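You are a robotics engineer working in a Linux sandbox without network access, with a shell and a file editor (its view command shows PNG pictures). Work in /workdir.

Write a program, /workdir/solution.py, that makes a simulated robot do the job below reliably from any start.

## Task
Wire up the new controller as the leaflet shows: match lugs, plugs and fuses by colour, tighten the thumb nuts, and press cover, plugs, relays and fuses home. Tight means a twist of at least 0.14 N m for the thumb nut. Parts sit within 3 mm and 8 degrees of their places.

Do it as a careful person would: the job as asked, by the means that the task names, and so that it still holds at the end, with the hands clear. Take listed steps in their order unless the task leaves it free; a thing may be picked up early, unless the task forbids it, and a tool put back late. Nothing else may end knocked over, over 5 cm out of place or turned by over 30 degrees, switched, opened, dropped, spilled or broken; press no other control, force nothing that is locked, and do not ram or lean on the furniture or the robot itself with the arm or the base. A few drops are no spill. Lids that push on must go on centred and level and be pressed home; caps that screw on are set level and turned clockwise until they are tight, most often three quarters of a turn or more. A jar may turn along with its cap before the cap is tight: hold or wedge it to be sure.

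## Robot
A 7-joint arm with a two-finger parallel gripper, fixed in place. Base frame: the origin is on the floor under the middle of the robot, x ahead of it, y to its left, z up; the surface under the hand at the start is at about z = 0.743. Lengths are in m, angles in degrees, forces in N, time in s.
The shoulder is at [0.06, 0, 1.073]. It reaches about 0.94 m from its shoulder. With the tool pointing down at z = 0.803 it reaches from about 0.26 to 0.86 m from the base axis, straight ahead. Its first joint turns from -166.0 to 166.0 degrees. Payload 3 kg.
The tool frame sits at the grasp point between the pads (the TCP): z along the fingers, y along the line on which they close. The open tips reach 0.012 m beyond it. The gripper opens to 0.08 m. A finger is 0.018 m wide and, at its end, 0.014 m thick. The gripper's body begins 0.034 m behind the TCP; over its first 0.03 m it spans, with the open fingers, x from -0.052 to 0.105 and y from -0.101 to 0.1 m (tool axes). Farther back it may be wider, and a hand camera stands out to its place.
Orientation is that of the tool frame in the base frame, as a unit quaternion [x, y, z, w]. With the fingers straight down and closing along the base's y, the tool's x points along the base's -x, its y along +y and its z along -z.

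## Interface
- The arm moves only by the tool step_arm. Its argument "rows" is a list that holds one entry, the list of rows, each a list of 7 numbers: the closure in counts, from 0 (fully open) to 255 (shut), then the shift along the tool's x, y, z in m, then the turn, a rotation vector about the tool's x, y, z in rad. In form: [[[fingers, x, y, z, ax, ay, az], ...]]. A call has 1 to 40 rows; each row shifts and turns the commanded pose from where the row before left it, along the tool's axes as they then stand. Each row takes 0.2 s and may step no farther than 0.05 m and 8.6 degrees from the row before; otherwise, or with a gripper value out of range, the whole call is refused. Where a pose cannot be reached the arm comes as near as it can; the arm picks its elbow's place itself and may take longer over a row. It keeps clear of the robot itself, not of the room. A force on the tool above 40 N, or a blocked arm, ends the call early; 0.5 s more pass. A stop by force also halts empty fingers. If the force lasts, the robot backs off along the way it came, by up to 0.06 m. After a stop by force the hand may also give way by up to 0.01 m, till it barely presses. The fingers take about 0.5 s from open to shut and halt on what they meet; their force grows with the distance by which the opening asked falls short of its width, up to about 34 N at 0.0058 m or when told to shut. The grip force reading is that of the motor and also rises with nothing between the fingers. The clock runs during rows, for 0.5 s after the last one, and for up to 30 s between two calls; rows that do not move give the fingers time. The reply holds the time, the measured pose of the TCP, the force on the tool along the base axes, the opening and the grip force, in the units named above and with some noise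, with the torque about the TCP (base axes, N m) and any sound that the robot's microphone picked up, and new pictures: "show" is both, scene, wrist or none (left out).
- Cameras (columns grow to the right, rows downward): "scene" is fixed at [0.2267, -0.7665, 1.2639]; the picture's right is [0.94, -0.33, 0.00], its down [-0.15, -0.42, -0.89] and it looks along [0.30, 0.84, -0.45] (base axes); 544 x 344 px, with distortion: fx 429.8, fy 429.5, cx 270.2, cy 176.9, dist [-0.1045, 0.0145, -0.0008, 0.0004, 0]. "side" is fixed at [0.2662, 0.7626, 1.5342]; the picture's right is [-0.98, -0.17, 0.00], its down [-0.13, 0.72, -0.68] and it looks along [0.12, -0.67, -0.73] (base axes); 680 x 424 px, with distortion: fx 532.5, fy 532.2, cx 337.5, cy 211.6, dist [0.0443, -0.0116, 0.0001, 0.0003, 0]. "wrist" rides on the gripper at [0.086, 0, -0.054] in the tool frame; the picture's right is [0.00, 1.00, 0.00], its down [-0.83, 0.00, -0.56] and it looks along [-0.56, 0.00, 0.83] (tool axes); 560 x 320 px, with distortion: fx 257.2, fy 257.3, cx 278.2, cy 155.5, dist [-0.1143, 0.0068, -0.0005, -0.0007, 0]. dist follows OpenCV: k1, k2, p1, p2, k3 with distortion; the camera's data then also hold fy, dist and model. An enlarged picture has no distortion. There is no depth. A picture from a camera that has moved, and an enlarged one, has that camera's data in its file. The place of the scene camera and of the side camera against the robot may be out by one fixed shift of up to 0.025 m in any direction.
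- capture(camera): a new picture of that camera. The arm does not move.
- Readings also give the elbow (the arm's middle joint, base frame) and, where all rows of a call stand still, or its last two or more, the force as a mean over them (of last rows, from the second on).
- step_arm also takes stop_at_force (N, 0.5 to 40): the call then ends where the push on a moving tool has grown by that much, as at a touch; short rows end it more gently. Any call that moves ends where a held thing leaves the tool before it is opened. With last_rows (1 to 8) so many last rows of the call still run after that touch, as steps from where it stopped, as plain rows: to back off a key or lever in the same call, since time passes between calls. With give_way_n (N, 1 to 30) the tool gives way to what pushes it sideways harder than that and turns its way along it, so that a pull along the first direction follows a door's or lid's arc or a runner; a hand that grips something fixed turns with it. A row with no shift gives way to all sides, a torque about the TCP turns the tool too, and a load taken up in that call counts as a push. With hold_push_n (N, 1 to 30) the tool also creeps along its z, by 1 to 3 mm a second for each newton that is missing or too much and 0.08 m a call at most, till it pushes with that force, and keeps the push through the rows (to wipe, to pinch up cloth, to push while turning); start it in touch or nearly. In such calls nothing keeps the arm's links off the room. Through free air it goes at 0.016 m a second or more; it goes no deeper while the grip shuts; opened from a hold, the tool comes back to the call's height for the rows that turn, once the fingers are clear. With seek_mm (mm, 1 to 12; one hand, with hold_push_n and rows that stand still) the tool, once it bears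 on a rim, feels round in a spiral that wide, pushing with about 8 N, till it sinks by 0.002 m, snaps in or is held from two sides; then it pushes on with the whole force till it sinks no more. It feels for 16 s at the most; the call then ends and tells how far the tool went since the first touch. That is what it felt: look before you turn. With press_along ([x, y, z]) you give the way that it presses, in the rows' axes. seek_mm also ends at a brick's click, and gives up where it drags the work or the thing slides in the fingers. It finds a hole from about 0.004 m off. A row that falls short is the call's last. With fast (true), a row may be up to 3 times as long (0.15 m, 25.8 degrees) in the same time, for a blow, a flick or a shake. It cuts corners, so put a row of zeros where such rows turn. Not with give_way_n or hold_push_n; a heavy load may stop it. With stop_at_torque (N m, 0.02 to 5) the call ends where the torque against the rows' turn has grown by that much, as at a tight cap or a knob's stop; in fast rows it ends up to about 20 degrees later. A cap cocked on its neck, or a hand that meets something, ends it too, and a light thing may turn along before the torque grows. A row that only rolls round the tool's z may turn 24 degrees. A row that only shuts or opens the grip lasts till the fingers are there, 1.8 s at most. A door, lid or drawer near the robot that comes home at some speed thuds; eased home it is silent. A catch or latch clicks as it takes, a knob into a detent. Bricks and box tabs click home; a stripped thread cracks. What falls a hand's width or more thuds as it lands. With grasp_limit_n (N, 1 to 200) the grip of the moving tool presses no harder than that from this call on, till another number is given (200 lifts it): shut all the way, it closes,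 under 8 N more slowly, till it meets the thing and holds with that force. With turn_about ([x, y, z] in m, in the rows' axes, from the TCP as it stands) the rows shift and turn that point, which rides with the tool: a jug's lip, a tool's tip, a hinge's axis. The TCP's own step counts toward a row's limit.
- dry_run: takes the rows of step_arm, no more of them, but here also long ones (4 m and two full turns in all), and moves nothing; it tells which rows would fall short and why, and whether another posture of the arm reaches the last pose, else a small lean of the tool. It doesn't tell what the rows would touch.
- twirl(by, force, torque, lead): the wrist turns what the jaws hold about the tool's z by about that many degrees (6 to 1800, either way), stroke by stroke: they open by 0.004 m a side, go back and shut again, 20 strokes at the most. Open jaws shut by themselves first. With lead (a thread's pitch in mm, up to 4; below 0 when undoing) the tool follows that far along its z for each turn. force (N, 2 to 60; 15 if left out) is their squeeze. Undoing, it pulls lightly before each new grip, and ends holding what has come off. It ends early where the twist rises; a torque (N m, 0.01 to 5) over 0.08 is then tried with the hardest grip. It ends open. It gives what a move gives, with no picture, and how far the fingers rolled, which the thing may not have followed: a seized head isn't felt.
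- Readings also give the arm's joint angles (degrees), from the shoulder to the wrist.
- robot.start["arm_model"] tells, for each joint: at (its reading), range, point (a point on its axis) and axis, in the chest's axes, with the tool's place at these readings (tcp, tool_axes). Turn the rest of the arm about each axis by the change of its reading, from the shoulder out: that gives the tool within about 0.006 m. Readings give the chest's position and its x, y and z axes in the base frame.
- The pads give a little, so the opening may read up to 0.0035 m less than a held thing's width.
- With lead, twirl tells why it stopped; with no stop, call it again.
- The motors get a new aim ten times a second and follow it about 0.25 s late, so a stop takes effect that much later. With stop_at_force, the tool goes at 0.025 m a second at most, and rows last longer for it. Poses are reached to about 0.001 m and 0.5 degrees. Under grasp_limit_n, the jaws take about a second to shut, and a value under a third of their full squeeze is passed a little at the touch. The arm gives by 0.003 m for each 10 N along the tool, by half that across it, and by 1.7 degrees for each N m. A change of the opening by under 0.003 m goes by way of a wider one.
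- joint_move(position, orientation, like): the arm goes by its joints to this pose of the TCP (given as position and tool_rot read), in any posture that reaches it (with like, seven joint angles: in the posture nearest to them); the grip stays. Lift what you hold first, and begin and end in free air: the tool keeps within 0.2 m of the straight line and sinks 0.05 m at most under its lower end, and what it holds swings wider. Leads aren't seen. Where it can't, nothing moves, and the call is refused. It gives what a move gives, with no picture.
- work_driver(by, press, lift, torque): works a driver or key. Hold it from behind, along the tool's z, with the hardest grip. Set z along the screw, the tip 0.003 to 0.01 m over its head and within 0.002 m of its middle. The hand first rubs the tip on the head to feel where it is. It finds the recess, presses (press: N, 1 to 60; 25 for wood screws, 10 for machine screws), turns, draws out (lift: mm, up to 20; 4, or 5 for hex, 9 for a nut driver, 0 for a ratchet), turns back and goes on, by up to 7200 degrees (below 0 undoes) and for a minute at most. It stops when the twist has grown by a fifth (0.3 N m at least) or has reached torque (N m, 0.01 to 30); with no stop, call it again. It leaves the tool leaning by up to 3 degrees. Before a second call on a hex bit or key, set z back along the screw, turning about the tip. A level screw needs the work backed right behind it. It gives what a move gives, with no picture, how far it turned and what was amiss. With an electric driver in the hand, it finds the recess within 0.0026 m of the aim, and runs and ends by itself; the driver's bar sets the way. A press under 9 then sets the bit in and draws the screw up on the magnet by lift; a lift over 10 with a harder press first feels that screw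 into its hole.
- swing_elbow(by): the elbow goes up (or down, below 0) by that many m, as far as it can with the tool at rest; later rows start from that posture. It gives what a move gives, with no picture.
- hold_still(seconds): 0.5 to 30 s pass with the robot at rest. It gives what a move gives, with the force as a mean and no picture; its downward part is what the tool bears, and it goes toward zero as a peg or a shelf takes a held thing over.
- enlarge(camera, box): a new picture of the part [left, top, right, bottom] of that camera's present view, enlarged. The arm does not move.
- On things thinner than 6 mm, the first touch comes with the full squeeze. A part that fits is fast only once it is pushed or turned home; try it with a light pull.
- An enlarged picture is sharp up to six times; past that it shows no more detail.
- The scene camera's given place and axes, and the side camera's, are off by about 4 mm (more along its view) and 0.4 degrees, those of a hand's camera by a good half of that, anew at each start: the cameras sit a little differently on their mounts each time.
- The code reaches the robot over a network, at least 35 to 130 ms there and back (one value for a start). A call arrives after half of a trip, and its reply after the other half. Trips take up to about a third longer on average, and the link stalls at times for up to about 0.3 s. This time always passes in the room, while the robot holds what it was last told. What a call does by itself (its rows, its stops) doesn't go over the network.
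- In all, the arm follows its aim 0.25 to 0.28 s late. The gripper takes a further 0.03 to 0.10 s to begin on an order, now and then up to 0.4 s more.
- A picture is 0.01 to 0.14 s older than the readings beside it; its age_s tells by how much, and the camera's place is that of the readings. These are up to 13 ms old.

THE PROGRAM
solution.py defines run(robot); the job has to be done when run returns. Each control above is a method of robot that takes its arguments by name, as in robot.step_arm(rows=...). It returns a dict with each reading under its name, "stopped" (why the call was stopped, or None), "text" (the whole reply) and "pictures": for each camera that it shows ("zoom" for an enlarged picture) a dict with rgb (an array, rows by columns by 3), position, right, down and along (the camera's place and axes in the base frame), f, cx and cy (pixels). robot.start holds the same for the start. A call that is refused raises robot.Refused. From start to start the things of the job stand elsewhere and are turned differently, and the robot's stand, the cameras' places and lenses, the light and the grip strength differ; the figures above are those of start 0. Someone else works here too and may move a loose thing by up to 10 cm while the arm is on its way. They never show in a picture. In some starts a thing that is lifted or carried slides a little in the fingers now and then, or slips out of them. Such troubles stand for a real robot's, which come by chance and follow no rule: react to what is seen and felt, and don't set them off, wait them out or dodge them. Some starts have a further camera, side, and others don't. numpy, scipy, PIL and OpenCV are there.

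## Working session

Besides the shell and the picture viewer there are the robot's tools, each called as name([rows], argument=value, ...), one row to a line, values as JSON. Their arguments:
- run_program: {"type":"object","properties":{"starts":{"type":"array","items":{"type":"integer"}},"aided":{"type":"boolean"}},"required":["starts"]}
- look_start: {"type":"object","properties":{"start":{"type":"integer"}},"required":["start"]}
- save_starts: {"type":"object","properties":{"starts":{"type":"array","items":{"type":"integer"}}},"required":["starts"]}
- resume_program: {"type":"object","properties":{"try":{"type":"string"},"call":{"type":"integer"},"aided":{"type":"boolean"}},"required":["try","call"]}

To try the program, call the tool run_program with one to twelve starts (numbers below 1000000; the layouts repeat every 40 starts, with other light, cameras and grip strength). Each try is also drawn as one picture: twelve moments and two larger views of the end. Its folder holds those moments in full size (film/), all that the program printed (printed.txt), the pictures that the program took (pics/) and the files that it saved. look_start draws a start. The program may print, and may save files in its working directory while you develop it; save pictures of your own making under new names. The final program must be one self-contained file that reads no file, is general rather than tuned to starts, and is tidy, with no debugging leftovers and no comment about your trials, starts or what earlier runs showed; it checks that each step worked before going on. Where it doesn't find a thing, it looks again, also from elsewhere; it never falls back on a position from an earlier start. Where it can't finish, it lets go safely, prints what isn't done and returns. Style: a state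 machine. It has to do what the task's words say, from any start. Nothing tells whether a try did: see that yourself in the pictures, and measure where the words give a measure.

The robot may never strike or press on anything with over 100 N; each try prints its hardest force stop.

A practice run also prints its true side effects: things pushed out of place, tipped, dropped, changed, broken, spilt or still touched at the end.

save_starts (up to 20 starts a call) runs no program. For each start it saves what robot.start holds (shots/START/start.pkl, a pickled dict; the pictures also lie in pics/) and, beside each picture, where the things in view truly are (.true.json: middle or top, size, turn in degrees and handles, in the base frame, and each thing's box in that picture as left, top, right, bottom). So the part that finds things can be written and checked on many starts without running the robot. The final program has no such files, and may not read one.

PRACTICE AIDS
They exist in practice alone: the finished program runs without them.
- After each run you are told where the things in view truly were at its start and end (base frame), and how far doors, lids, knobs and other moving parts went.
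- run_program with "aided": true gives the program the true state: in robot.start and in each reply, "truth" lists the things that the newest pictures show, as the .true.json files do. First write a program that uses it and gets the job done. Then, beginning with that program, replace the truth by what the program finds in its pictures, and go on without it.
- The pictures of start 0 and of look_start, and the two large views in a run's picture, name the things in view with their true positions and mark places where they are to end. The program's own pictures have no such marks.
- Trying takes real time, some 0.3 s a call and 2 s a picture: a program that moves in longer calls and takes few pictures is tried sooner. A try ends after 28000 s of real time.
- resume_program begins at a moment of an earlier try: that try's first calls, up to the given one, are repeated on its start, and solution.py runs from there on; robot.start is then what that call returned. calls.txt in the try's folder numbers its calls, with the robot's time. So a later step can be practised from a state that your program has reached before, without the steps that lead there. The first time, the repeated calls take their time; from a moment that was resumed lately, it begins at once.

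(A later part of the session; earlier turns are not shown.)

```bash
cd /workdir && wc -c src/60_job.py && head -c 28000 src/60_job.py
```

```text
16516 src/60_job.py
# --------------------------------------------------------------------------- the job

BENCH_TILES = [(x, y) for x in (-30, 130, 280) for y in (-260, -30, 200, 430)]


class Job:
    """The state machine. Each state is a method that does one step and gives the next state."""

    MOST_SETBACKS = 10
    MOST_MOVES = 5

    def __init__(self, robot):
        self.arm = Arm(robot)
        self.terrain = Terrain()
        self.board_guesses = rough_board_poses(self.arm)
        lugs = [Lug(colour) for colour in STUDS]
        nuts = [Nut(lug, lugs[::-1] if lug is lugs[0] else [lug]) for lug in lugs]
        self.pressed_in = ([Cover()] + [Plug(colour) for colour in PLUG_SOCKETS]
                           + [Relay(n) for n in range(len(RELAY_SOCKETS))] + [Fuse(colour) for colour in FUSE_HOLDERS])
        self.parts = lugs + nuts + self.pressed_in
        self.part = self.pose = self.wide = self.grip = self.goal = self.held = self.failed_state = None
        self.candidates, self.views, self.awkward_spots = iter(()), [], []
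        self.aside, self.tries_in_hand = False, 0

    # ---- states

    def find_board(self):
        for rough, share in self.board_guesses:
            if share > 0.6 and locate_board(self.arm, rough):
                return self.next_part
        print("The board is nowhere to be seen.")
        return self.finish

    def next_part(self):
        """Takes the first part in the leaflet's order that is not in its seat, or may have been knocked loose."""
        for part in self.pressed_in:
            if part.done and any(part.shape.depth(apply(inverse(part.seat), [spot])) < 55 for spot in self.arm.pops):
                part.done, part.is_fast, part.was_put_in = False, False, True
        self.arm.pops.clear()
        part = next((part for part in self.parts if not part.done), None)
        if part is None:
            return self.final_check
        if part.setbacks > self.MOST_SETBACKS:
            return self.finish
        self.turn_to(part)
        return self.check if part.was_put_in else self.review

    def review(self):
        """Makes sure that the parts which this one covers are still in place."""
        part = self.part
        if not self.all_home(part.relies_on):
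            return self.next_part
        self.turn_to(part)
        return self.search

    def search(self):
        """Looks closely at each thing that may be the part, until one is."""
        for rough, self.wide in self.candidates:
            self.pose, self.views = self.part.identify(self.arm, self.terrain, rough, self.wide)
            if self.pose is not None:
                self.part.last_seen = self.pose[:3, 3]
                self.terrain.survey([self.wide, *self.views], self.part.shape, self.pose)
                on_top = [other for other in self.movable_parts() if self.part.lies_under(other, self.pose, self.wide, self.terrain)]
                return self.set_aside(on_top[-1]) if on_top else self.plan
        raise Setback("it is nowhere to be seen")

    def plan(self):
        """Chooses a grip and a goal. A kinked wire is first drawn out straight."""
        part, planner = self.part, Planner(self.arm, self.terrain, self.part)
        if part.misses >= 2 + part.tumbles:
            return self.drag
        route = part.is_kinked and part.times_moved < 2 and planner.best_route(self.pose, True)
        route = route or planner.best_route(self.pose, self.aside)
        if route and (route.goal.is_seat or part.times_moved < self.MOST_MOVES + part.setbacks):
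            _, self.grip, self.goal = route
            return self.approach
        self.awkward_spots.append(self.pose[:3, 3])
        neighbour = None if self.aside else self.neighbour()
        return self.drag if neighbour is None else self.set_aside(neighbour)

    def drag(self):
        """Where no grip has room: presses the fingertips on the part and draws it towards open ground."""
        arm, planner = self.arm, Planner(self.arm, self.terrain, self.part)
        way, self.part.misses = planner.way_out(self.pose), 0
        hand = planner.touch_point(self.pose, way)
        if hand is not None:
            arm.travel(lifted(hand, 12), opening=1)
            arm.touch(lifted(hand, -6), 4)
            arm.follow(shift(planner.DRAG * way) @ arm.aim, step=5, hold_push_n=7)
            self.part.last_seen = self.pose[:3, 3] + planner.DRAG * way
        raise Setback("there was no room to grip it")

    def approach(self):
        """Brings the open fingers over the part and looks at it once more."""
        arm, part = self.arm, self.part
        if not isinstance(part, Nut):
            arm.unwind(self.pose[:3, 3])
        arm.travel(lifted(self.grip.hand, 50), opening=self.grip.opening)
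        view = arm.look(part.middle(self.pose), part.field)
        if view.sees(apply(self.pose, part.blob.points)).mean() < 0.5:
            return self.pick_up
        pose, quality = fit(part.shape, self.pose, [view], (1.5, 1.5, 1, 2, 2, 3), FAR_REACHES)
        if quality < 0.45:
            raise Setback("it is no longer where it was seen")
        self.views.append(view)
        pose, _ = fit(part.shape, pose, self.views, part.slack, (1.4, 0.9, 0.6, 0.45))
        (distance, angle), moved, self.pose = gap(pose, self.pose), (pose - self.pose)[:3, 3], pose
        if (distance > 3 or angle > 6) and len(self.views) < 5:
            return self.plan
        self.grip = self.grip._replace(hand=shift(moved) @ self.grip.hand)
        return self.pick_up

    def pick_up(self):
        arm, part, grip = self.arm, self.part, self.grip
        part.failed_grips.append(grip.hand)
        part.misses += not part.is_engaged(self.pose)
        if not any(self.reach_down(grip.hand @ shift(0, nudge, 0)) for nudge in (0, 1.6, -1.6)):
            self.awkward_spots.append(self.pose[:3, 3])
            raise Setback("the fingers meet something beside it")
        arm.stay(opening=0)
        self.held, self.tries_in_hand = inverse(arm.pose) @ grip.hand @ grip.held, 0
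        self.held[1, 3] = grip.held[1, 3]
        self.check_width()
        if self.goal.is_seat and part.is_engaged(self.pose):
            self.held = min((self.held @ twin for twin in part.symmetries), key=lambda held: gap(arm.pose @ held, part.seat)[1])
            return self.put_in
        if part.tumbles and part.misses > 1 and all(gap(nest, self.pose)[0] > 6 for nest in part.nests):
            self.work_loose()
        arm.move(lifted(arm.aim, 10), lifted(arm.aim, 30), step=12)
        self.check_width()
        part.misses = 0
        return self.carry

    def carry(self):
        arm, part, goal = self.arm, self.part, self.goal
        over = lifted(part.entry(goal.pose), 8 + part.way_in[0]) if goal.is_seat else lifted(goal.pose, 22)
        arm.travel(self.hand_for(over), height=max(part.carrying_height, 75 * self.aside), step=20, **part.caution)
        self.check_width()
        self.held = part.pose_in_hand(arm, self.held)
        if goal.is_seat and not self.has_room(goal.pose @ inverse(self.held)):
            print(f"{part.name}: it has slid in the fingers")
            part.setbacks += 1
            return self.put_back
        return self.put_in if goal.is_seat else self.set_down

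    def put_back(self):
        self.goal = Goal(0.0, self.part.refuge(self.terrain, self.grip.hand @ self.grip.held), None, False)
        self.part.was_put_in = self.part.is_engaged(self.goal.pose)
        return self.carry

    def put_in(self):
        self.part.was_put_in, self.part.is_fast = True, False
        self.part.last_seen = self.part.lost_at = self.part.seat[:3, 3]
        self.part.install(self.arm, self.held)
        self.held = None
        self.arm.pops.clear()
        return self.check

    def set_down(self):
        hand = self.hand_for(self.goal.pose)
        self.arm.settle(lifted(hand, 14))
        self.arm.touch(lifted(hand, -1), 4)
        self.held, self.part.last_seen = None, self.goal.pose[:3, 3]
        self.part.times_moved += 1
        self.arm.let_go(8)
        return self.next_part

    def check(self):
        """Looks whether the part sits in its seat. If it is only near that, it is taken again from there."""
        part = self.part
        part.was_put_in = False
        if self.looks_home():
            part.done = True
            return self.next_part
        if self.pose is None:
            raise Setback("it is not seen at its seat")
        print(f"{part.name}: it is not home yet")
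        part.setbacks += 1
        part.last_seen, part.was_put_in = self.pose[:3, 3], part.is_engaged(self.pose)
        self.terrain.survey(self.views, part.shape, self.pose)
        return self.plan if part.setbacks <= self.MOST_SETBACKS else self.finish

    def recover(self):
        """After a setback: tries the seat once more, then puts the part back, then lets go of it where it is."""
        arm, part = self.arm, self.part
        if part is None:
            return self.find_board
        part.setbacks += 1
        if self.failed_state == self.recover:
            return self.next_part
        if self.held is not None:
            self.tries_in_hand += 1
            if self.holds_part() and self.failed_state == self.put_in:
                arm.move(shift(part.way_in) @ arm.pose, step=5)
                return self.put_back if self.tries_in_hand > 1 else self.carry
            if self.holds_part() and isinstance(part, Wired):
                arm.move(shift(30 * unit((OUTLET - arm.pose[:3, 3]) * (1, 1, 0))) @ arm.pose, step=10)
            part.last_seen = part.lost_at = arm.pose[:3, 3]
            part.was_put_in = part.was_put_in or norm((arm.pose - part.seat)[:2, 3]) < 30
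            self.held = None
        self.let_go_safely()
        return self.next_part

    def final_check(self):
        return self.finish if self.all_home(self.pressed_in[::-1]) else self.next_part

    def finish(self):
        with contextlib.suppress(Setback, self.arm.robot.Refused):
            if self.part:
                self.let_go_safely()
                self.arm.travel(hand_pose((80, 0, 220), 0))
        left = [part.name for part in self.parts if not part.done]
        print("Not done: " + ", ".join(left) + "." if left else "The controller is wired up.")
        return None

    # ---- helpers

    def turn_to(self, part, aside=False):
        """Makes this the part that the states work on. `aside`: it is only to be moved out of the way."""
        self.part, self.aside, self.candidates = part, aside, self.look_around(part)
        installed = [other for other in self.parts if other.done and other is not part]
        self.terrain.furnish(installed, part.lost_at)
        self.arm.scenery = [(BOARD, np.eye(4)), (TRAY, np.eye(4))] + [(p.shape, p.seat) for p in installed if not isinstance(p, Lug)]

    def set_aside(self, other):
        print(f"{self.part.name}: the {other.name} is in the way")
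        other.times_in_the_way += 1
        self.turn_to(other, aside=True)
        return self.search

    def movable_parts(self):
        return [other for other in self.parts
                if other is not self.part and other.stances and not other.done and other.times_in_the_way < 2]

    def neighbour(self):
        """Another loose part that lies close enough to this one to hinder the fingers, or None."""
        for other in self.movable_parts():
            for pose, score in sightings(other, self.wide, self.terrain):
                apart = self.part.shape.depth(apply(inverse(self.pose), [other.middle(pose)]))[0]
                if score > 0.5 and 3 < apart < 35:
                    other.last_seen = pose[:3, 3]
                    return other
        return None

    def look_around(self, part):
        """Rough poses of things that may be the part, each with its view: first where it is likeliest, then everywhere."""
        def appeal(sighting):
            spot, score = sighting[0][:3, 3], sighting[1]
            if self.aside and part.last_seen is not None:
                return score - norm(spot - part.last_seen) / 200
            return score - 0.2 * sum(norm((spot - awkward)[:2]) < 12 for awkward in self.awkward_spots[-2:])

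        likely = part.likely_spots()
        for spots, yaw, lean in ((likely, 0, part.survey_lean), (likely, 70, 10), (BENCH_TILES, 0, part.survey_lean)):
            for spot in spots:
                point = np.array([*spot, 5.0])
                try:
                    self.arm.travel(self.arm.outlook(point, yaw, lean, 320))
                except Setback:
                    continue
                view = self.arm.look(point, 420, exact=False)
                least = 0.33 if part.setbacks and spots is likely else 0.42
                found = [sighting for sighting in sightings(part, view, self.terrain)[:4] if sighting[1] > least]
                for pose, _ in sorted(found, key=appeal, reverse=True):
                    yield pose, view

    def looks_home(self):
        """Whether the part is seen in its seat, from one side or from another."""
        sights = []
        for yaw in self.part.check_yaws:
            pose, view = self.part.look_at_seat(self.arm, yaw)
            if pose is not None and self.part.is_home(pose):
                return True
            sights.append((pose, view))
        self.pose = next((pose for pose, _ in sights if pose is not None), None)
        self.wide, self.views = view, [view for _, view in sights]
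        return False

    def all_home(self, parts):
        """Looks at installed parts again. One that has left its seat is to be done anew."""
        for part in parts:
            self.turn_to(part)
            if not self.looks_home():
                part.done, part.was_put_in = False, True
                part.setbacks += 1
                return False
        return True

    def reach_down(self, hand):
        """Lowers the open fingers around the part. Tells whether they got there."""
        arm = self.arm
        clear = self.part.depth_below_top(self.grip) + 4
        if arm.pose[2, 3] < hand[2, 3] + clear:
            arm.move(at_least(arm.aim, hand[2, 3] + clear), step=8)
        arm.settle(lifted(hand, clear), step=12)
        if not arm.touch(hand, 7):
            return arm.is_at(hand)
        short = arm.pose[2, 3] - hand[2, 3]
        arm.move(lifted(arm.aim, 0.6))
        return short < 3 and arm.is_at(hand)

    def work_loose(self):
        """Rocks a part that may be wedged from side to side, while drawing it towards open ground."""
        arm, way = self.arm, Planner(self.arm, self.terrain, self.part).way_out(self.pose)
        begin, pivot = arm.pose, shift(arm.pose[:3, 3] - 60 * way)
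        for count, rock in enumerate((7, -7, 9, -9, 0), 1):
            rocked = pivot @ turn(Z, rock) @ inverse(pivot) @ begin
            arm.follow(shift(count * (1.5 * way + 0.7 * Z)) @ rocked, step=2, sweep=4, stop_at_force=36)

    def holds_part(self):
        doubt = 0 if self.goal.is_seat else self.grip.doubt
        least = max(2, self.grip.width - 3.6 - doubt * self.part.tumbles)
        return self.arm.opening == 0 and least < self.arm.width < self.grip.width + 1.6 + doubt

    def has_room(self, hand):
        return self.terrain.intrusion(self.terrain.fixed, hand[None], self.arm.width)[0] < 3 and self.arm.margin(hand) > 0

    def hand_for(self, pose):
        """The hand's pose that brings the held part to this pose or, if there is no room for that, at least to its place."""
        exact, planned = pose @ inverse(self.held), pose @ inverse(self.grip.held)
        return exact if self.has_room(exact) else shift((pose - planned @ self.held)[:3, 3]) @ planned

    def check_width(self):
        if not self.holds_part():
            raise Setback("the fingers do not hold it as planned")

    def let_go_safely(self):
        """Lowers whatever is between the fingers until it bears on something, opens them and draws back."""
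        arm = self.arm
        if arm.opening == 0 and arm.width > 2:
            room = -self.terrain.intrusion(self.terrain.ground, arm.pose[None], arm.width)[0]
            arm.touch(lifted(arm.pose, 1 - room), 4, step=5)
        arm.let_go(8 if arm.opening < 20 else 0)


def run(robot):
    job = Job(robot)
    state = job.find_board
    while state:
        try:
            state = state()
        except (Setback, robot.Refused) as trouble:
            print(f"{job.part.name if job.part else 'board'}: {trouble}")
            job.failed_state, state = state, job.recover
```

```bash
cd /workdir && cat src/30_arm.py && cat src/27_search.py
```

```text
# --------------------------------------------------------------------------- the arm

class Setback(Exception):
    """A step did not work out; the state machine decides what follows."""


def hand_pose(position, yaw, lean=0.0):
    """Fingers down, the camera on the side opposite to the heading `yaw`; a lean lifts the camera."""
    return shift(position) @ turn(Z, yaw) @ turn(Y, lean) @ DOWN


def lifted(pose, by):
    return shift(0, 0, by) @ pose


def at_least(pose, height):
    return lifted(pose, max(0.0, height - pose[2, 3]))


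def trespass(pose):
    """How far the hand, at a pose in the base frame, reaches into the room that the robot keeps around itself."""
    points = apply(pose, BODY_POINTS)
    return float(np.minimum(185 - points[:, 0], 190 - np.abs(points[:, 1])).max())


class Linkage:
    """The arm's joints, to tell beforehand how comfortably a pose is reached."""

    def __init__(self, start):
        model = start["arm_model"]
        axes, tool = np.array(start["chest axes"]), np.array(model["tool_axes"])
        chest = frame(1000 * np.array(start["chest position"]), axes[0], axes[2])
        self.points = apply(chest, 1000 * np.array(model["point"]))
        self.axes = unit(np.array(model["axis"]) @ chest[:3, :3].T)
        self.tool = chest @ frame(1000 * np.array(model["tcp"]), tool[0], tool[2])
        self.rest, self.limits = np.array(model["at"]), np.array(model["range"], float)
        self.limits[3, 1] += 20  # Close to its base, the arm swings its elbow out instead of folding further.

    def forward(self, joints):
        turns = Rotation.from_rotvec(self.axes * np.radians(joints - self.rest)[:, None]).as_matrix()
        rotation, offset, points, axes = np.eye(3), np.zeros(3), [], []
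        for point, axis, step in zip(self.points, self.axes, turns):
            points.append(rotation @ point + offset)
            axes.append(rotation @ axis)
            rotation = rotation @ step
            offset = points[-1] - rotation @ point
        tip = rotation @ self.tool[:3, 3] + offset
        return tip, rotation @ self.tool[:3, :3], np.hstack([np.cross(axes, tip - points) / 300, axes]).T

    def margin(self, pose, roll):
        """Degrees left to the nearest joint limit at this pose in the base frame; below 0 if out of reach."""
        joints = np.array([heading(pose[:3, 3]), 25.0, 0.0, 115.0, 0.0, 45.0, -roll])
        for _ in range(25):
            tip, rotation, slope = self.forward(joints)
            room = np.minimum(joints - self.limits[:, 0], self.limits[:, 1] - joints)
            error = np.r_[(pose[:3, 3] - tip) / 300, Rotation.from_matrix(pose[:3, :3] @ rotation.T).as_rotvec()]
            if norm(error) < 0.002:
                return float(min(*room, joints[3] - 24, 80 - abs(joints[4]), 60 - abs(joints[2]), 5 - trespass(pose) / 2))
            freedom = np.array([1, 1, 0.3, 1, 1, np.clip(room[5] / 30, 0.1, 1), 1])
            slope = slope * freedom
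            step = np.degrees(freedom * (slope.T @ np.linalg.solve(slope @ slope.T + 1e-3 * np.eye(6), error)))
            joints += step * min(1.0, 20 / np.abs(step).max())
        return -90.0


class Arm:
    """Moves the hand and takes its pictures, in the board frame."""

    TRAVEL_HEIGHT = 95.0
    ROW_UNITS = np.repeat([0.001, np.pi / 180], 3)

    def __init__(self, robot):
        self.robot = robot
        self.mount = Mount()
        self.linkage = Linkage(robot.start)
        self.reply = robot.start
        self.opening = 80.0
        self.scenery, self.pops, self.has_snapped = [], [], False
        self.base_aim = self.base_pose
        self.lens = robot.start["pictures"]["wrist"]
        self.camera_offsets = [self.camera_offset(View(self.lens, self.mount))]

    # ---- readings

    @property
    def base_pose(self):
        pose = shift(1000 * np.array(self.reply["position"]))
        pose[:3, :3] = Rotation.from_quat(self.reply["tool_rot"]).as_matrix()
        return pose

    @property
    def pose(self):
        return self.mount.to_work @ self.base_pose

    @property
    def aim(self):
        return self.mount.to_work @ self.base_aim

    @property
    def width(self):
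        return 1000 * self.reply["width"]

    @property
    def force(self):
        return self.mount.to_work[:3, :3] @ self.reply.get("mean force", self.reply["wrist_force"])

    @property
    def spare_roll(self):
        """By how much the joints let the hand turn anticlockwise from here."""
        return -self.reply.get("joints allow a turn about the tool's z of", (360, -360))[1]

    def bearing(self, point):
        """The heading from the robot to the point."""
        return heading(np.asarray(point)[:2] - self.mount.to_work[:2, 3])

    def attitude(self, pose):
        """The pose's lean, as a rotation vector, and its yaw, counted the way that the wrist can go."""
        lean = unit(np.cross(-Z, pose[:3, 2])) * angle_between(-Z, pose[:3, 2])
        middle = self.bearing(pose[:3, 3]) - self.linkage.limits[6].mean()
        return lean, middle + wrap(heading(-(turn(lean, -1) @ pose)[:3, 0]) - middle)

    def margin(self, pose):
        roll = self.attitude(pose)[1] - self.bearing(pose[:3, 3])
        return self.linkage.margin(inverse(self.mount.to_work) @ pose, roll)

    def clear_of_robot(self, pose):
        outward = apply(turn(Z, self.bearing(pose[:3, 3])), X)
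        return shift(1.3 * max(0.0, trespass(inverse(self.mount.to_work) @ pose)) * outward) @ pose

    # ---- moves

    def take_reply(self, reply, aim=None):
        self.reply = reply
        self.base_aim = self.base_pose if aim is None or reply["stopped"] else inverse(self.mount.to_work) @ aim
        for sound in re.findall("snap|pop", str(reply.get("heard"))):
            self.has_snapped = sound == "snap"
            self.pops += [self.pose[:3, 3]] * (sound == "pop")
        return reply["stopped"]

    def follow(self, *poses, step=48.0, sweep=8.4, opening=None, **options):
        """Goes through the poses in straight lines. Gives the reason if the robot stopped early."""
        if opening is not None:
            self.opening = float(np.clip(opening, 0, 80))
        closure = round(255 * (1 - self.opening / 80))
        path, rows = [self.aim], []
        for begin, end in zip((self.aim, *poses), poses):
            distance, angle = gap(begin, end)
            count = int(np.ceil(max(distance / step, angle / sweep, 1)))
            for i in range(count):
                change = untwist(inverse(path[-1]) @ blend(begin, end, (i + 1) / count))
                row = np.round(change * self.ROW_UNITS, 4)
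                rows.append([closure, *row.tolist()])
                path.append(path[-1] @ twist(row / self.ROW_UNITS))
        drifts = "hold_push_n" in options or "give_way_n" in options
        for first in range(0, len(rows), 40):
            part = rows[first:first + 40]
            if self.take_reply(self.robot.step_arm(rows=[part], **options), None if drifts else path[first + len(part)]):
                break
        return self.reply["stopped"]

    def move(self, *poses, **options):
        stopped = self.follow(*poses, **options)
        if stopped:
            raise Setback(stopped)

    def stay(self, rows=1, **options):
        return self.follow(*[self.aim] * rows, **options)

    def touch(self, target, force, step=2.5):
        """Goes slowly towards the target. Tells whether it met something on the way."""
        return bool(self.follow(target, step=step, stop_at_force=force))

    def let_go(self, slack, rise=30):
        self.stay(opening=self.width + slack)
        self.move(lifted(self.aim, rise), step=10)

    def travel(self, target, height=TRAVEL_HEIGHT, **options):
        """Goes up, across and down to the target, turning the wrist the way that its range allows."""
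        begin, end = at_least(self.aim, height), at_least(target, height)
        (lean0, yaw0), (lean1, yaw1) = self.attitude(begin), self.attitude(end)
        count = int(np.ceil(max(gap(begin, end)[0] / (0.98 * options.get("step", 48.0)), 1,
                                np.hypot(yaw1 - yaw0, norm(lean1 - lean0)) / (0.9 * options.get("sweep", 8.4)))))
        way = [placed(turn(lean0 + s * (lean1 - lean0), 1) @ hand_pose(0 * Z, yaw0 + s * (yaw1 - yaw0)),
                      begin[:3, 3] + s * (end[:3, 3] - begin[:3, 3])) for s in np.arange(1, count + 1) / count]
        way[:-1] = map(self.clear_of_robot, way[:-1])
        rise = [begin] if gap(self.aim, begin)[0] > 1 else []
        sink = [target] if gap(end, target)[0] > 0.01 else []
        self.move(*rise, *way, *sink, target, **options)
        if not self.is_at(target):
            self.base_aim = self.base_pose
            self.move(target, target)
        if not self.is_at(target):
            self.base_aim = self.base_pose
            raise Setback("the arm fell short of its goal")

    def is_at(self, target):
        distance, angle = gap(self.pose, target)
        return distance < 5 and angle < 2.5

    def unwind(self, point):
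        """Turns the shoulder back, high over the bench, if it has flipped into the posture with less room."""
        if abs(self.reply["joint angles"][2]) < 95:
            return
        joints = np.array([heading(apply(inverse(self.mount.to_work), point)), 0.0, 0.0, 135.0, 0.0, 45.0, 0.0])
        tip, rotation, _ = self.linkage.forward(joints)
        self.travel(self.mount.to_work @ frame(tip, rotation[:, 0], rotation[:, 2]))
        with contextlib.suppress(self.robot.Refused):
            self.take_reply(self.robot.joint_move(position=(tip / 1000).tolist(), like=joints.tolist(),
                                                  orientation=Rotation.from_matrix(rotation).as_quat().tolist()))

    def settle(self, target, step=8):
        """Goes to the target, then takes out most of what is left between it and the measured pose."""
        self.move(target, step=step)
        for _ in range(2):
            distance, angle = gap(self.pose, target)
            if distance < 0.9 and angle < 0.8:
                return
            self.base_aim = blend(self.base_aim, self.base_pose, 0.9 if distance > 2 else 0.6)
            self.move(target)

    def press(self, direction, force, **options):
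        self.stay(8, hold_push_n=force, press_along=np.round(direction @ self.aim[:3, :3], 4).tolist(), **options)

    def seek(self, direction, force):
        """Presses along the direction, feeling round for the way in."""
        self.press(direction, force, seek_mm=3)

    def is_held_back(self, direction):
        """Eases off and pulls very lightly along the direction. Tells whether what the fingers hold resists."""
        begin, push, way = self.pose, self.force @ direction, 0.0
        for _ in range(14):
            self.follow(*[shift((0.4 + 0.14 * max(push, 0)) * direction) @ self.aim] * 4)
            push, way = self.force @ direction, (self.pose - begin)[:3, 3] @ direction
            if push < -2.5 or way > 1.5:
                break
        self.base_aim = self.base_pose
        return push < -2.5 and way < 1.5

    def roll_to(self, yaw, **options):
        """Turns the hand quickly about its own axis. Gives the reason if the robot stopped early."""
        by = self.attitude(self.aim)[1] - yaw
        steps = np.linspace(0, by, int(abs(by) / 23.5) + 2)[1:]
        return self.follow(*[self.aim @ turn(Z, angle) for angle in steps], sweep=23.9, **options)

    # ---- pictures

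    def camera_offset(self, view):
        """How far the hand's place by the picture's data lies from its place by the last reading."""
        return (view.given @ inverse(CAMERA) - self.base_pose)[:3, 3]

    def viewpoint(self, point, yaw, lean, distance):
        """The hand's pose from which the camera sees the point, clear of the fingers."""
        pose = hand_pose(0 * Z, yaw, lean)
        return placed(pose, point - apply(pose @ CAMERA, distance * unit([0, -0.15, 1])))

    def outlook(self, point, yaw, lean, distance):
        """The viewpoint within reach that is most like the one asked for."""
        turned = wrap(self.bearing(point) - yaw)
        for less, share in sorted(itertools.product((0, 13, 26, 40, 55, -15, -30), (0, 0.3, 0.6, 1)),
                                  key=lambda change: abs(change[0]) + 45 * change[1]):
            pose = self.viewpoint(point, yaw + share * turned, lean - less, distance)
            if self.margin(at_least(pose, self.TRAVEL_HEIGHT)) > 3:
                return pose
        raise Setback("no view of the place is within reach")

    def look(self, point, field, exact=True):
        """An enlarged picture, about `field` wide at the point. An exact one is taken with the arm at rest."""
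        local = apply(inverse(self.pose @ CAMERA), point)
        flat = local[:2] / max(local[2], 1.0)
        k1 = 0.0 if self.lens.get("dist") is None else self.lens["dist"][0]
        middle = self.lens["f"] * flat * (1 + k1 * min(flat @ flat, 1.5)) + (self.lens["cx"], self.lens["cy"])
        size = np.array(self.lens["rgb"].shape[1::-1])
        half = size / 2 * np.clip(self.lens["f"] * field / norm(local) / size[0], 1 / 6, 1)
        middle = np.clip(middle, half, size - half)
        cut = np.rint(np.r_[middle - half, middle + half]).astype(int).tolist()
        restless = False
        for _ in range(3):
            if exact and restless:
                self.stay()
            picture = self.robot.enlarge(camera="wrist", box=cut)["pictures"]["zoom"]
            view = View(picture, self.mount, hand_shapes(self.pose, self.width) + self.scenery)
            offset = self.camera_offset(view)
            usual = np.median(self.camera_offsets, axis=0)
            self.camera_offsets.append(offset)
            restless = norm(offset - usual) > 0.6
            if not (exact and restless):
                break
        view.given[:3, 3] -= usual if restless else (usual + offset) / 2
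        view.hand = self.pose
        return view
# --------------------------------------------------------------------------- silhouettes

CHANCE = np.random.default_rng(1)


def body_map(view, colour, lettered):
    """The colour's map, with white lettering and sheen painted over if the part bears any."""
    def closed(image, millimetres):
        return cv2.morphologyEx(image, cv2.MORPH_CLOSE, np.ones([int(millimetres * view.f / view.eye[2]) | 1] * 2))

    plain = colour_map(view, colour)
    if lettered and (colour, lettered) not in view.maps:
        filled = np.minimum(closed(plain, 18), 1.7 * closed(np.maximum(plain, colour_map(view, "white")), 2.5))
        view.maps[colour, lettered] = np.maximum(closed(plain, 3), filled)
    return view.maps[colour, lettered] if lettered else plain


def edge_map(view, blur):
    """The view's edges, spread over some pixels, as vectors at twice their angle."""
    if ("edges", blur) not in view.maps:
        image = np.sqrt(cv2.GaussianBlur(view.rgb, (0, 0), 1.0) + 8)
        gx, gy = cv2.Sobel(image, -1, 1, 0, scale=0.125), cv2.Sobel(image, -1, 0, 1, scale=0.125)
        doubled = np.dstack([(gy * gy - gx * gx).sum(axis=2), -2 * (gx * gy).sum(axis=2)])
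        doubled = unit(doubled) * ramp(np.linalg.norm(doubled, axis=2, keepdims=True) ** 0.5, 0.08, 0.35)
        view.maps["edges", blur] = cv2.GaussianBlur(doubled.astype(np.float32), (0, 0), blur) * np.float32(np.hypot(1, blur / 2.5))
    return view.maps["edges", blur]


def patches(part, view):
    """Where on the bench the view shows patches of the part's colour and thickness, the clearest first."""
    sigma = part.thickness / 2.5 * view.f / view.eye[2]
    shrink = min(1.0, 3.0 / sigma)
    small = cv2.resize(body_map(view, part.colour, bool(part.faces)), None, fx=shrink, fy=shrink, interpolation=cv2.INTER_AREA)
    strength = cv2.GaussianBlur(small, (0, 0), sigma * shrink) - 0.7 * cv2.GaussianBlur(small, (0, 0), 3 * sigma * shrink)
    rows, columns = np.nonzero((strength >= cv2.dilate(strength, np.ones((7, 7)))) & (strength > 0.12))
    order = np.argsort(-strength[rows, columns])
    return view.at_height((np.column_stack([columns, rows])[order] + 0.5) / shrink - 0.5, 10.0)


def silhouette_scores(part, views, poses, band):
    """For each pose, from 0 to 1, how well the part's outline divides its colour from the surroundings."""
    blob = part.blob
    outward = band * unit(blob.n1 + blob.n2)
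    probes = np.vstack([(blob.points + blob.corners.mean(axis=0)) / 2, blob.points - outward, blob.points + outward])
    probes = probes @ poses[:, :3, :3].transpose(0, 2, 1) + poses[:, None, :3, 3]
    total = 0.0
    for view in views:
        eyes = np.einsum("nji,nj->ni", poses[:, :3, :3], view.eye - poses[:, :3, 3])
        front1, front2 = (eyes @ n.T > (blob.points * n).sum(axis=1) for n in (blob.n1, blob.n2))
        rim = front1 != front2
        core, inner, outer = np.split(view.sample(view.project(probes), body_map(view, part.colour, bool(part.faces))), 3, axis=1)
        step = (np.minimum(core + 0.1, inner) - outer) / np.maximum(core.max(axis=1, keepdims=True), 0.4)
        total = total + ((0.6 * ramp(step, 0.05, 0.45) + 0.4 * step) * rim).sum(axis=1) / np.maximum(rim.sum(axis=1), 1)
    return total / len(views)


def colour_share(part, view, pose):
    """How much of the part's colour the view shows where the part would be."""
    core = (part.blob.points + part.blob.corners.mean(axis=0)) / 2
    return float(view.sample(view.project([apply(pose, core)]), body_map(view, part.colour, bool(part.faces))).mean())


def edge_scores(shape, views, poses, band):
    """For each pose, up to 1, how well the shape's edges run along those of the views."""
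    some = slice(None, None, 1 + len(shape.points) // 600)
    points, total = shape.points[some], 0.0
    for view in views:
        eyes = np.einsum("nji,nj->ni", poses[:, :3, :3], view.eye - poses[:, :3, 3])
        front1, front2 = (eyes @ n[some].T > (points * n[some]).sum(axis=1) for n in (shape.n1, shape.n2))
        i, j = np.nonzero((front1 != front2) | (front1 & shape.sharp[some]))
        pixels, ahead = (view.project(np.einsum("nij,nj->ni", poses[i, :3, :3], p[j]) + poses[i, :3, 3])
                         for p in (points, points + 0.1 * shape.tangents[some]))
        (tx, ty), (column, row) = unit(ahead - pixels).T, np.clip(np.rint(pixels), 0, view.size - 1).astype(int).T
        edges = edge_map(view, 2 ** int(np.log2(max(1.0, 0.7 * band * view.pixels_per_mm(poses[0, :3, 3])))))[row, column]
        along = np.clip(edges[:, 0] * (tx * tx - ty * ty) + edges[:, 1] * 2 * tx * ty, 0, 1)
        total = total + np.bincount(i, along, len(poses)) / (np.bincount(i, None, len(poses)) + 5)
    return total / len(views)


def scattered(poses, count, spread):
    """`count` copies of each pose, shifted and turned on the spot by chance; the first stays as it is."""
    out = np.repeat(poses, count, axis=0)
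    noise = CHANCE.normal(size=(len(out), 6)) * spread
    noise[::count] = 0
    out[:, :3, 3] += noise[:, :3]
    out[:, :3, :3] = Rotation.from_rotvec(noise[:, 3:], degrees=True).as_matrix() @ out[:, :3, :3]
    return out


def climb(part, views, poses, spread, band, keep, by_edges=False):
    """Improves the best few of the poses in ever finer random steps. Gives them with their scores, the best first."""
    def judged(width):
        scores = silhouette_scores(part, views, poses, width)
        return 0.4 * scores + edge_scores(part.shape, views, poses, width) if by_edges else scores

    poses = poses[np.argsort(-judged(band))[:keep]]
    finest = max(0.8, 1.8 / min(view.pixels_per_mm(poses[0, :3, 3]) for view in views))
    for share in np.geomspace(1.0, 0.35 * finest / band, 12):
        poses = scattered(poses, 24, share * np.asarray(spread))
        poses = poses[np.arange(0, len(poses), 24) + judged(max(finest, share * band)).reshape(-1, 24).argmax(axis=1)]
    return sorted(zip(poses, judged(finest)), key=lambda found: -found[1])


def sightings(part, view, terrain):
    """Resting poses in which the view may show the part, with their scores, the likeliest first."""
    middle, size = part.blob.corners.mean(axis=0), np.ptp(part.blob.corners, axis=0).max()
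    spots = patches(part, view)
    found = []
    for spot in spots[terrain.is_open(spots) & part.can_be_at(spots)][:20]:
        heights = [terrain.floor(spot) + apply(rest, middle)[2] for rest in part.rests]
        poses = np.array([shift(view.at_height(view.project(spot), z) - apply(rest, middle)) @ rest
                          for rest, z in zip(part.rests, heights)])
        step = part.thickness / 5
        pose, score = climb(part, [view], scattered(poses, int(12 * size), (size / 6, size / 6, 0, 0, 0, 180)),
                            (step, step, 0, 0, 0, 125 * step / size), part.thickness / 3, 4)[0]
        found.append((pose, min(score, 0.1 + colour_share(part, view, pose))))
    found += [(nest, 0.65 * colour_share(part, view, nest)) for nest in part.nests if view.shows(nest[:3, 3])]
    kept = []
    for pose, score in sorted(found, key=lambda f: -f[1]):
        if terrain.is_open(apply(pose, middle)) and all(norm((pose - other)[:2, 3]) > 10 for other, _ in kept):
            kept.append((pose, score))
    return kept


def faces_view(face, pose, view):
    place = pose @ face.place
    return unit(view.eye - place[:3, 3]) @ place[:3, 2] > 0.25


def lettering_score(faces, pose, views):
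    """From 0 to 1, how well the white on the faces lies where it should at this pose."""
    wanted, seen = [[0.0]], [[200.0]]
    for view, face in itertools.product(views, faces):
        if faces_view(face, pose, view):
            white = view.sample(view.project(apply(pose, face.points))).min(axis=2)
            white = np.maximum(white - np.percentile(white, 40), 0)
            seen.append(cv2.GaussianBlur(white, (0, 0), 2.5).ravel())
            wanted.append(cv2.GaussianBlur(face.white, (0, 0), 2.5).ravel())
    return float(unit(np.concatenate(wanted)) @ unit(np.concatenate(seen)))


def follow_wire(view, colour, pose):
    """Points along the wire that leaves a lug, and the turn of the lug that would uncoil the wire and point it at the studs."""
    image = cv2.GaussianBlur(colour_map(view, colour), (0, 0), 1.0)
    cv2.fillConvexPoly(image, view.outline(apply(pose, SLEEVE.corners)), 0.3)
    bends = np.array([-40, -24, -12, -4, 4, 12, 24, 40])
    paths, turns, scores = apply(pose, [[(-17, 0, 0)]]), np.zeros(1), np.zeros(1)
    outward, best = heading(-pose[:3, 0]), (0.0, paths[0], 0.0)
    while len(paths[0]) < 80 and norm((paths[0, -1] - OUTLET)[:2]) > 50:
        paths, turns = np.repeat(paths, len(bends), axis=0), (turns[:, None] + bends).ravel()
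        angles = np.radians(outward + turns)
        tips = paths[:, -1] + 4 * np.column_stack([np.cos(angles), np.sin(angles), 0 * angles])
        fresh = (np.linalg.norm(paths - tips[:, None], axis=2).min(axis=1) > 3.5) & view.shows(tips)
        scores = (scores[:, None] - (bends / 50) ** 2).ravel() + fresh * view.sample(view.project([tips]), image)[0] - 0.35
        order = np.argsort(-scores)
        _, first = np.unique(np.rint(np.column_stack([tips[order, :2] / 2, turns[order] / 15])), axis=0, return_index=True)
        kept = order[np.sort(first)[:300]]
        paths, turns, scores = np.concatenate([paths, tips[:, None]], axis=1)[kept], turns[kept], scores[kept]
        if scores[0] > best[0]:
            best = scores[0], paths[0], turns[0]
    _, path, turned = best
    onward = heading(OUTLET - path[-1])
    return path, turned + wrap(onward - outward - turned) - onward
```

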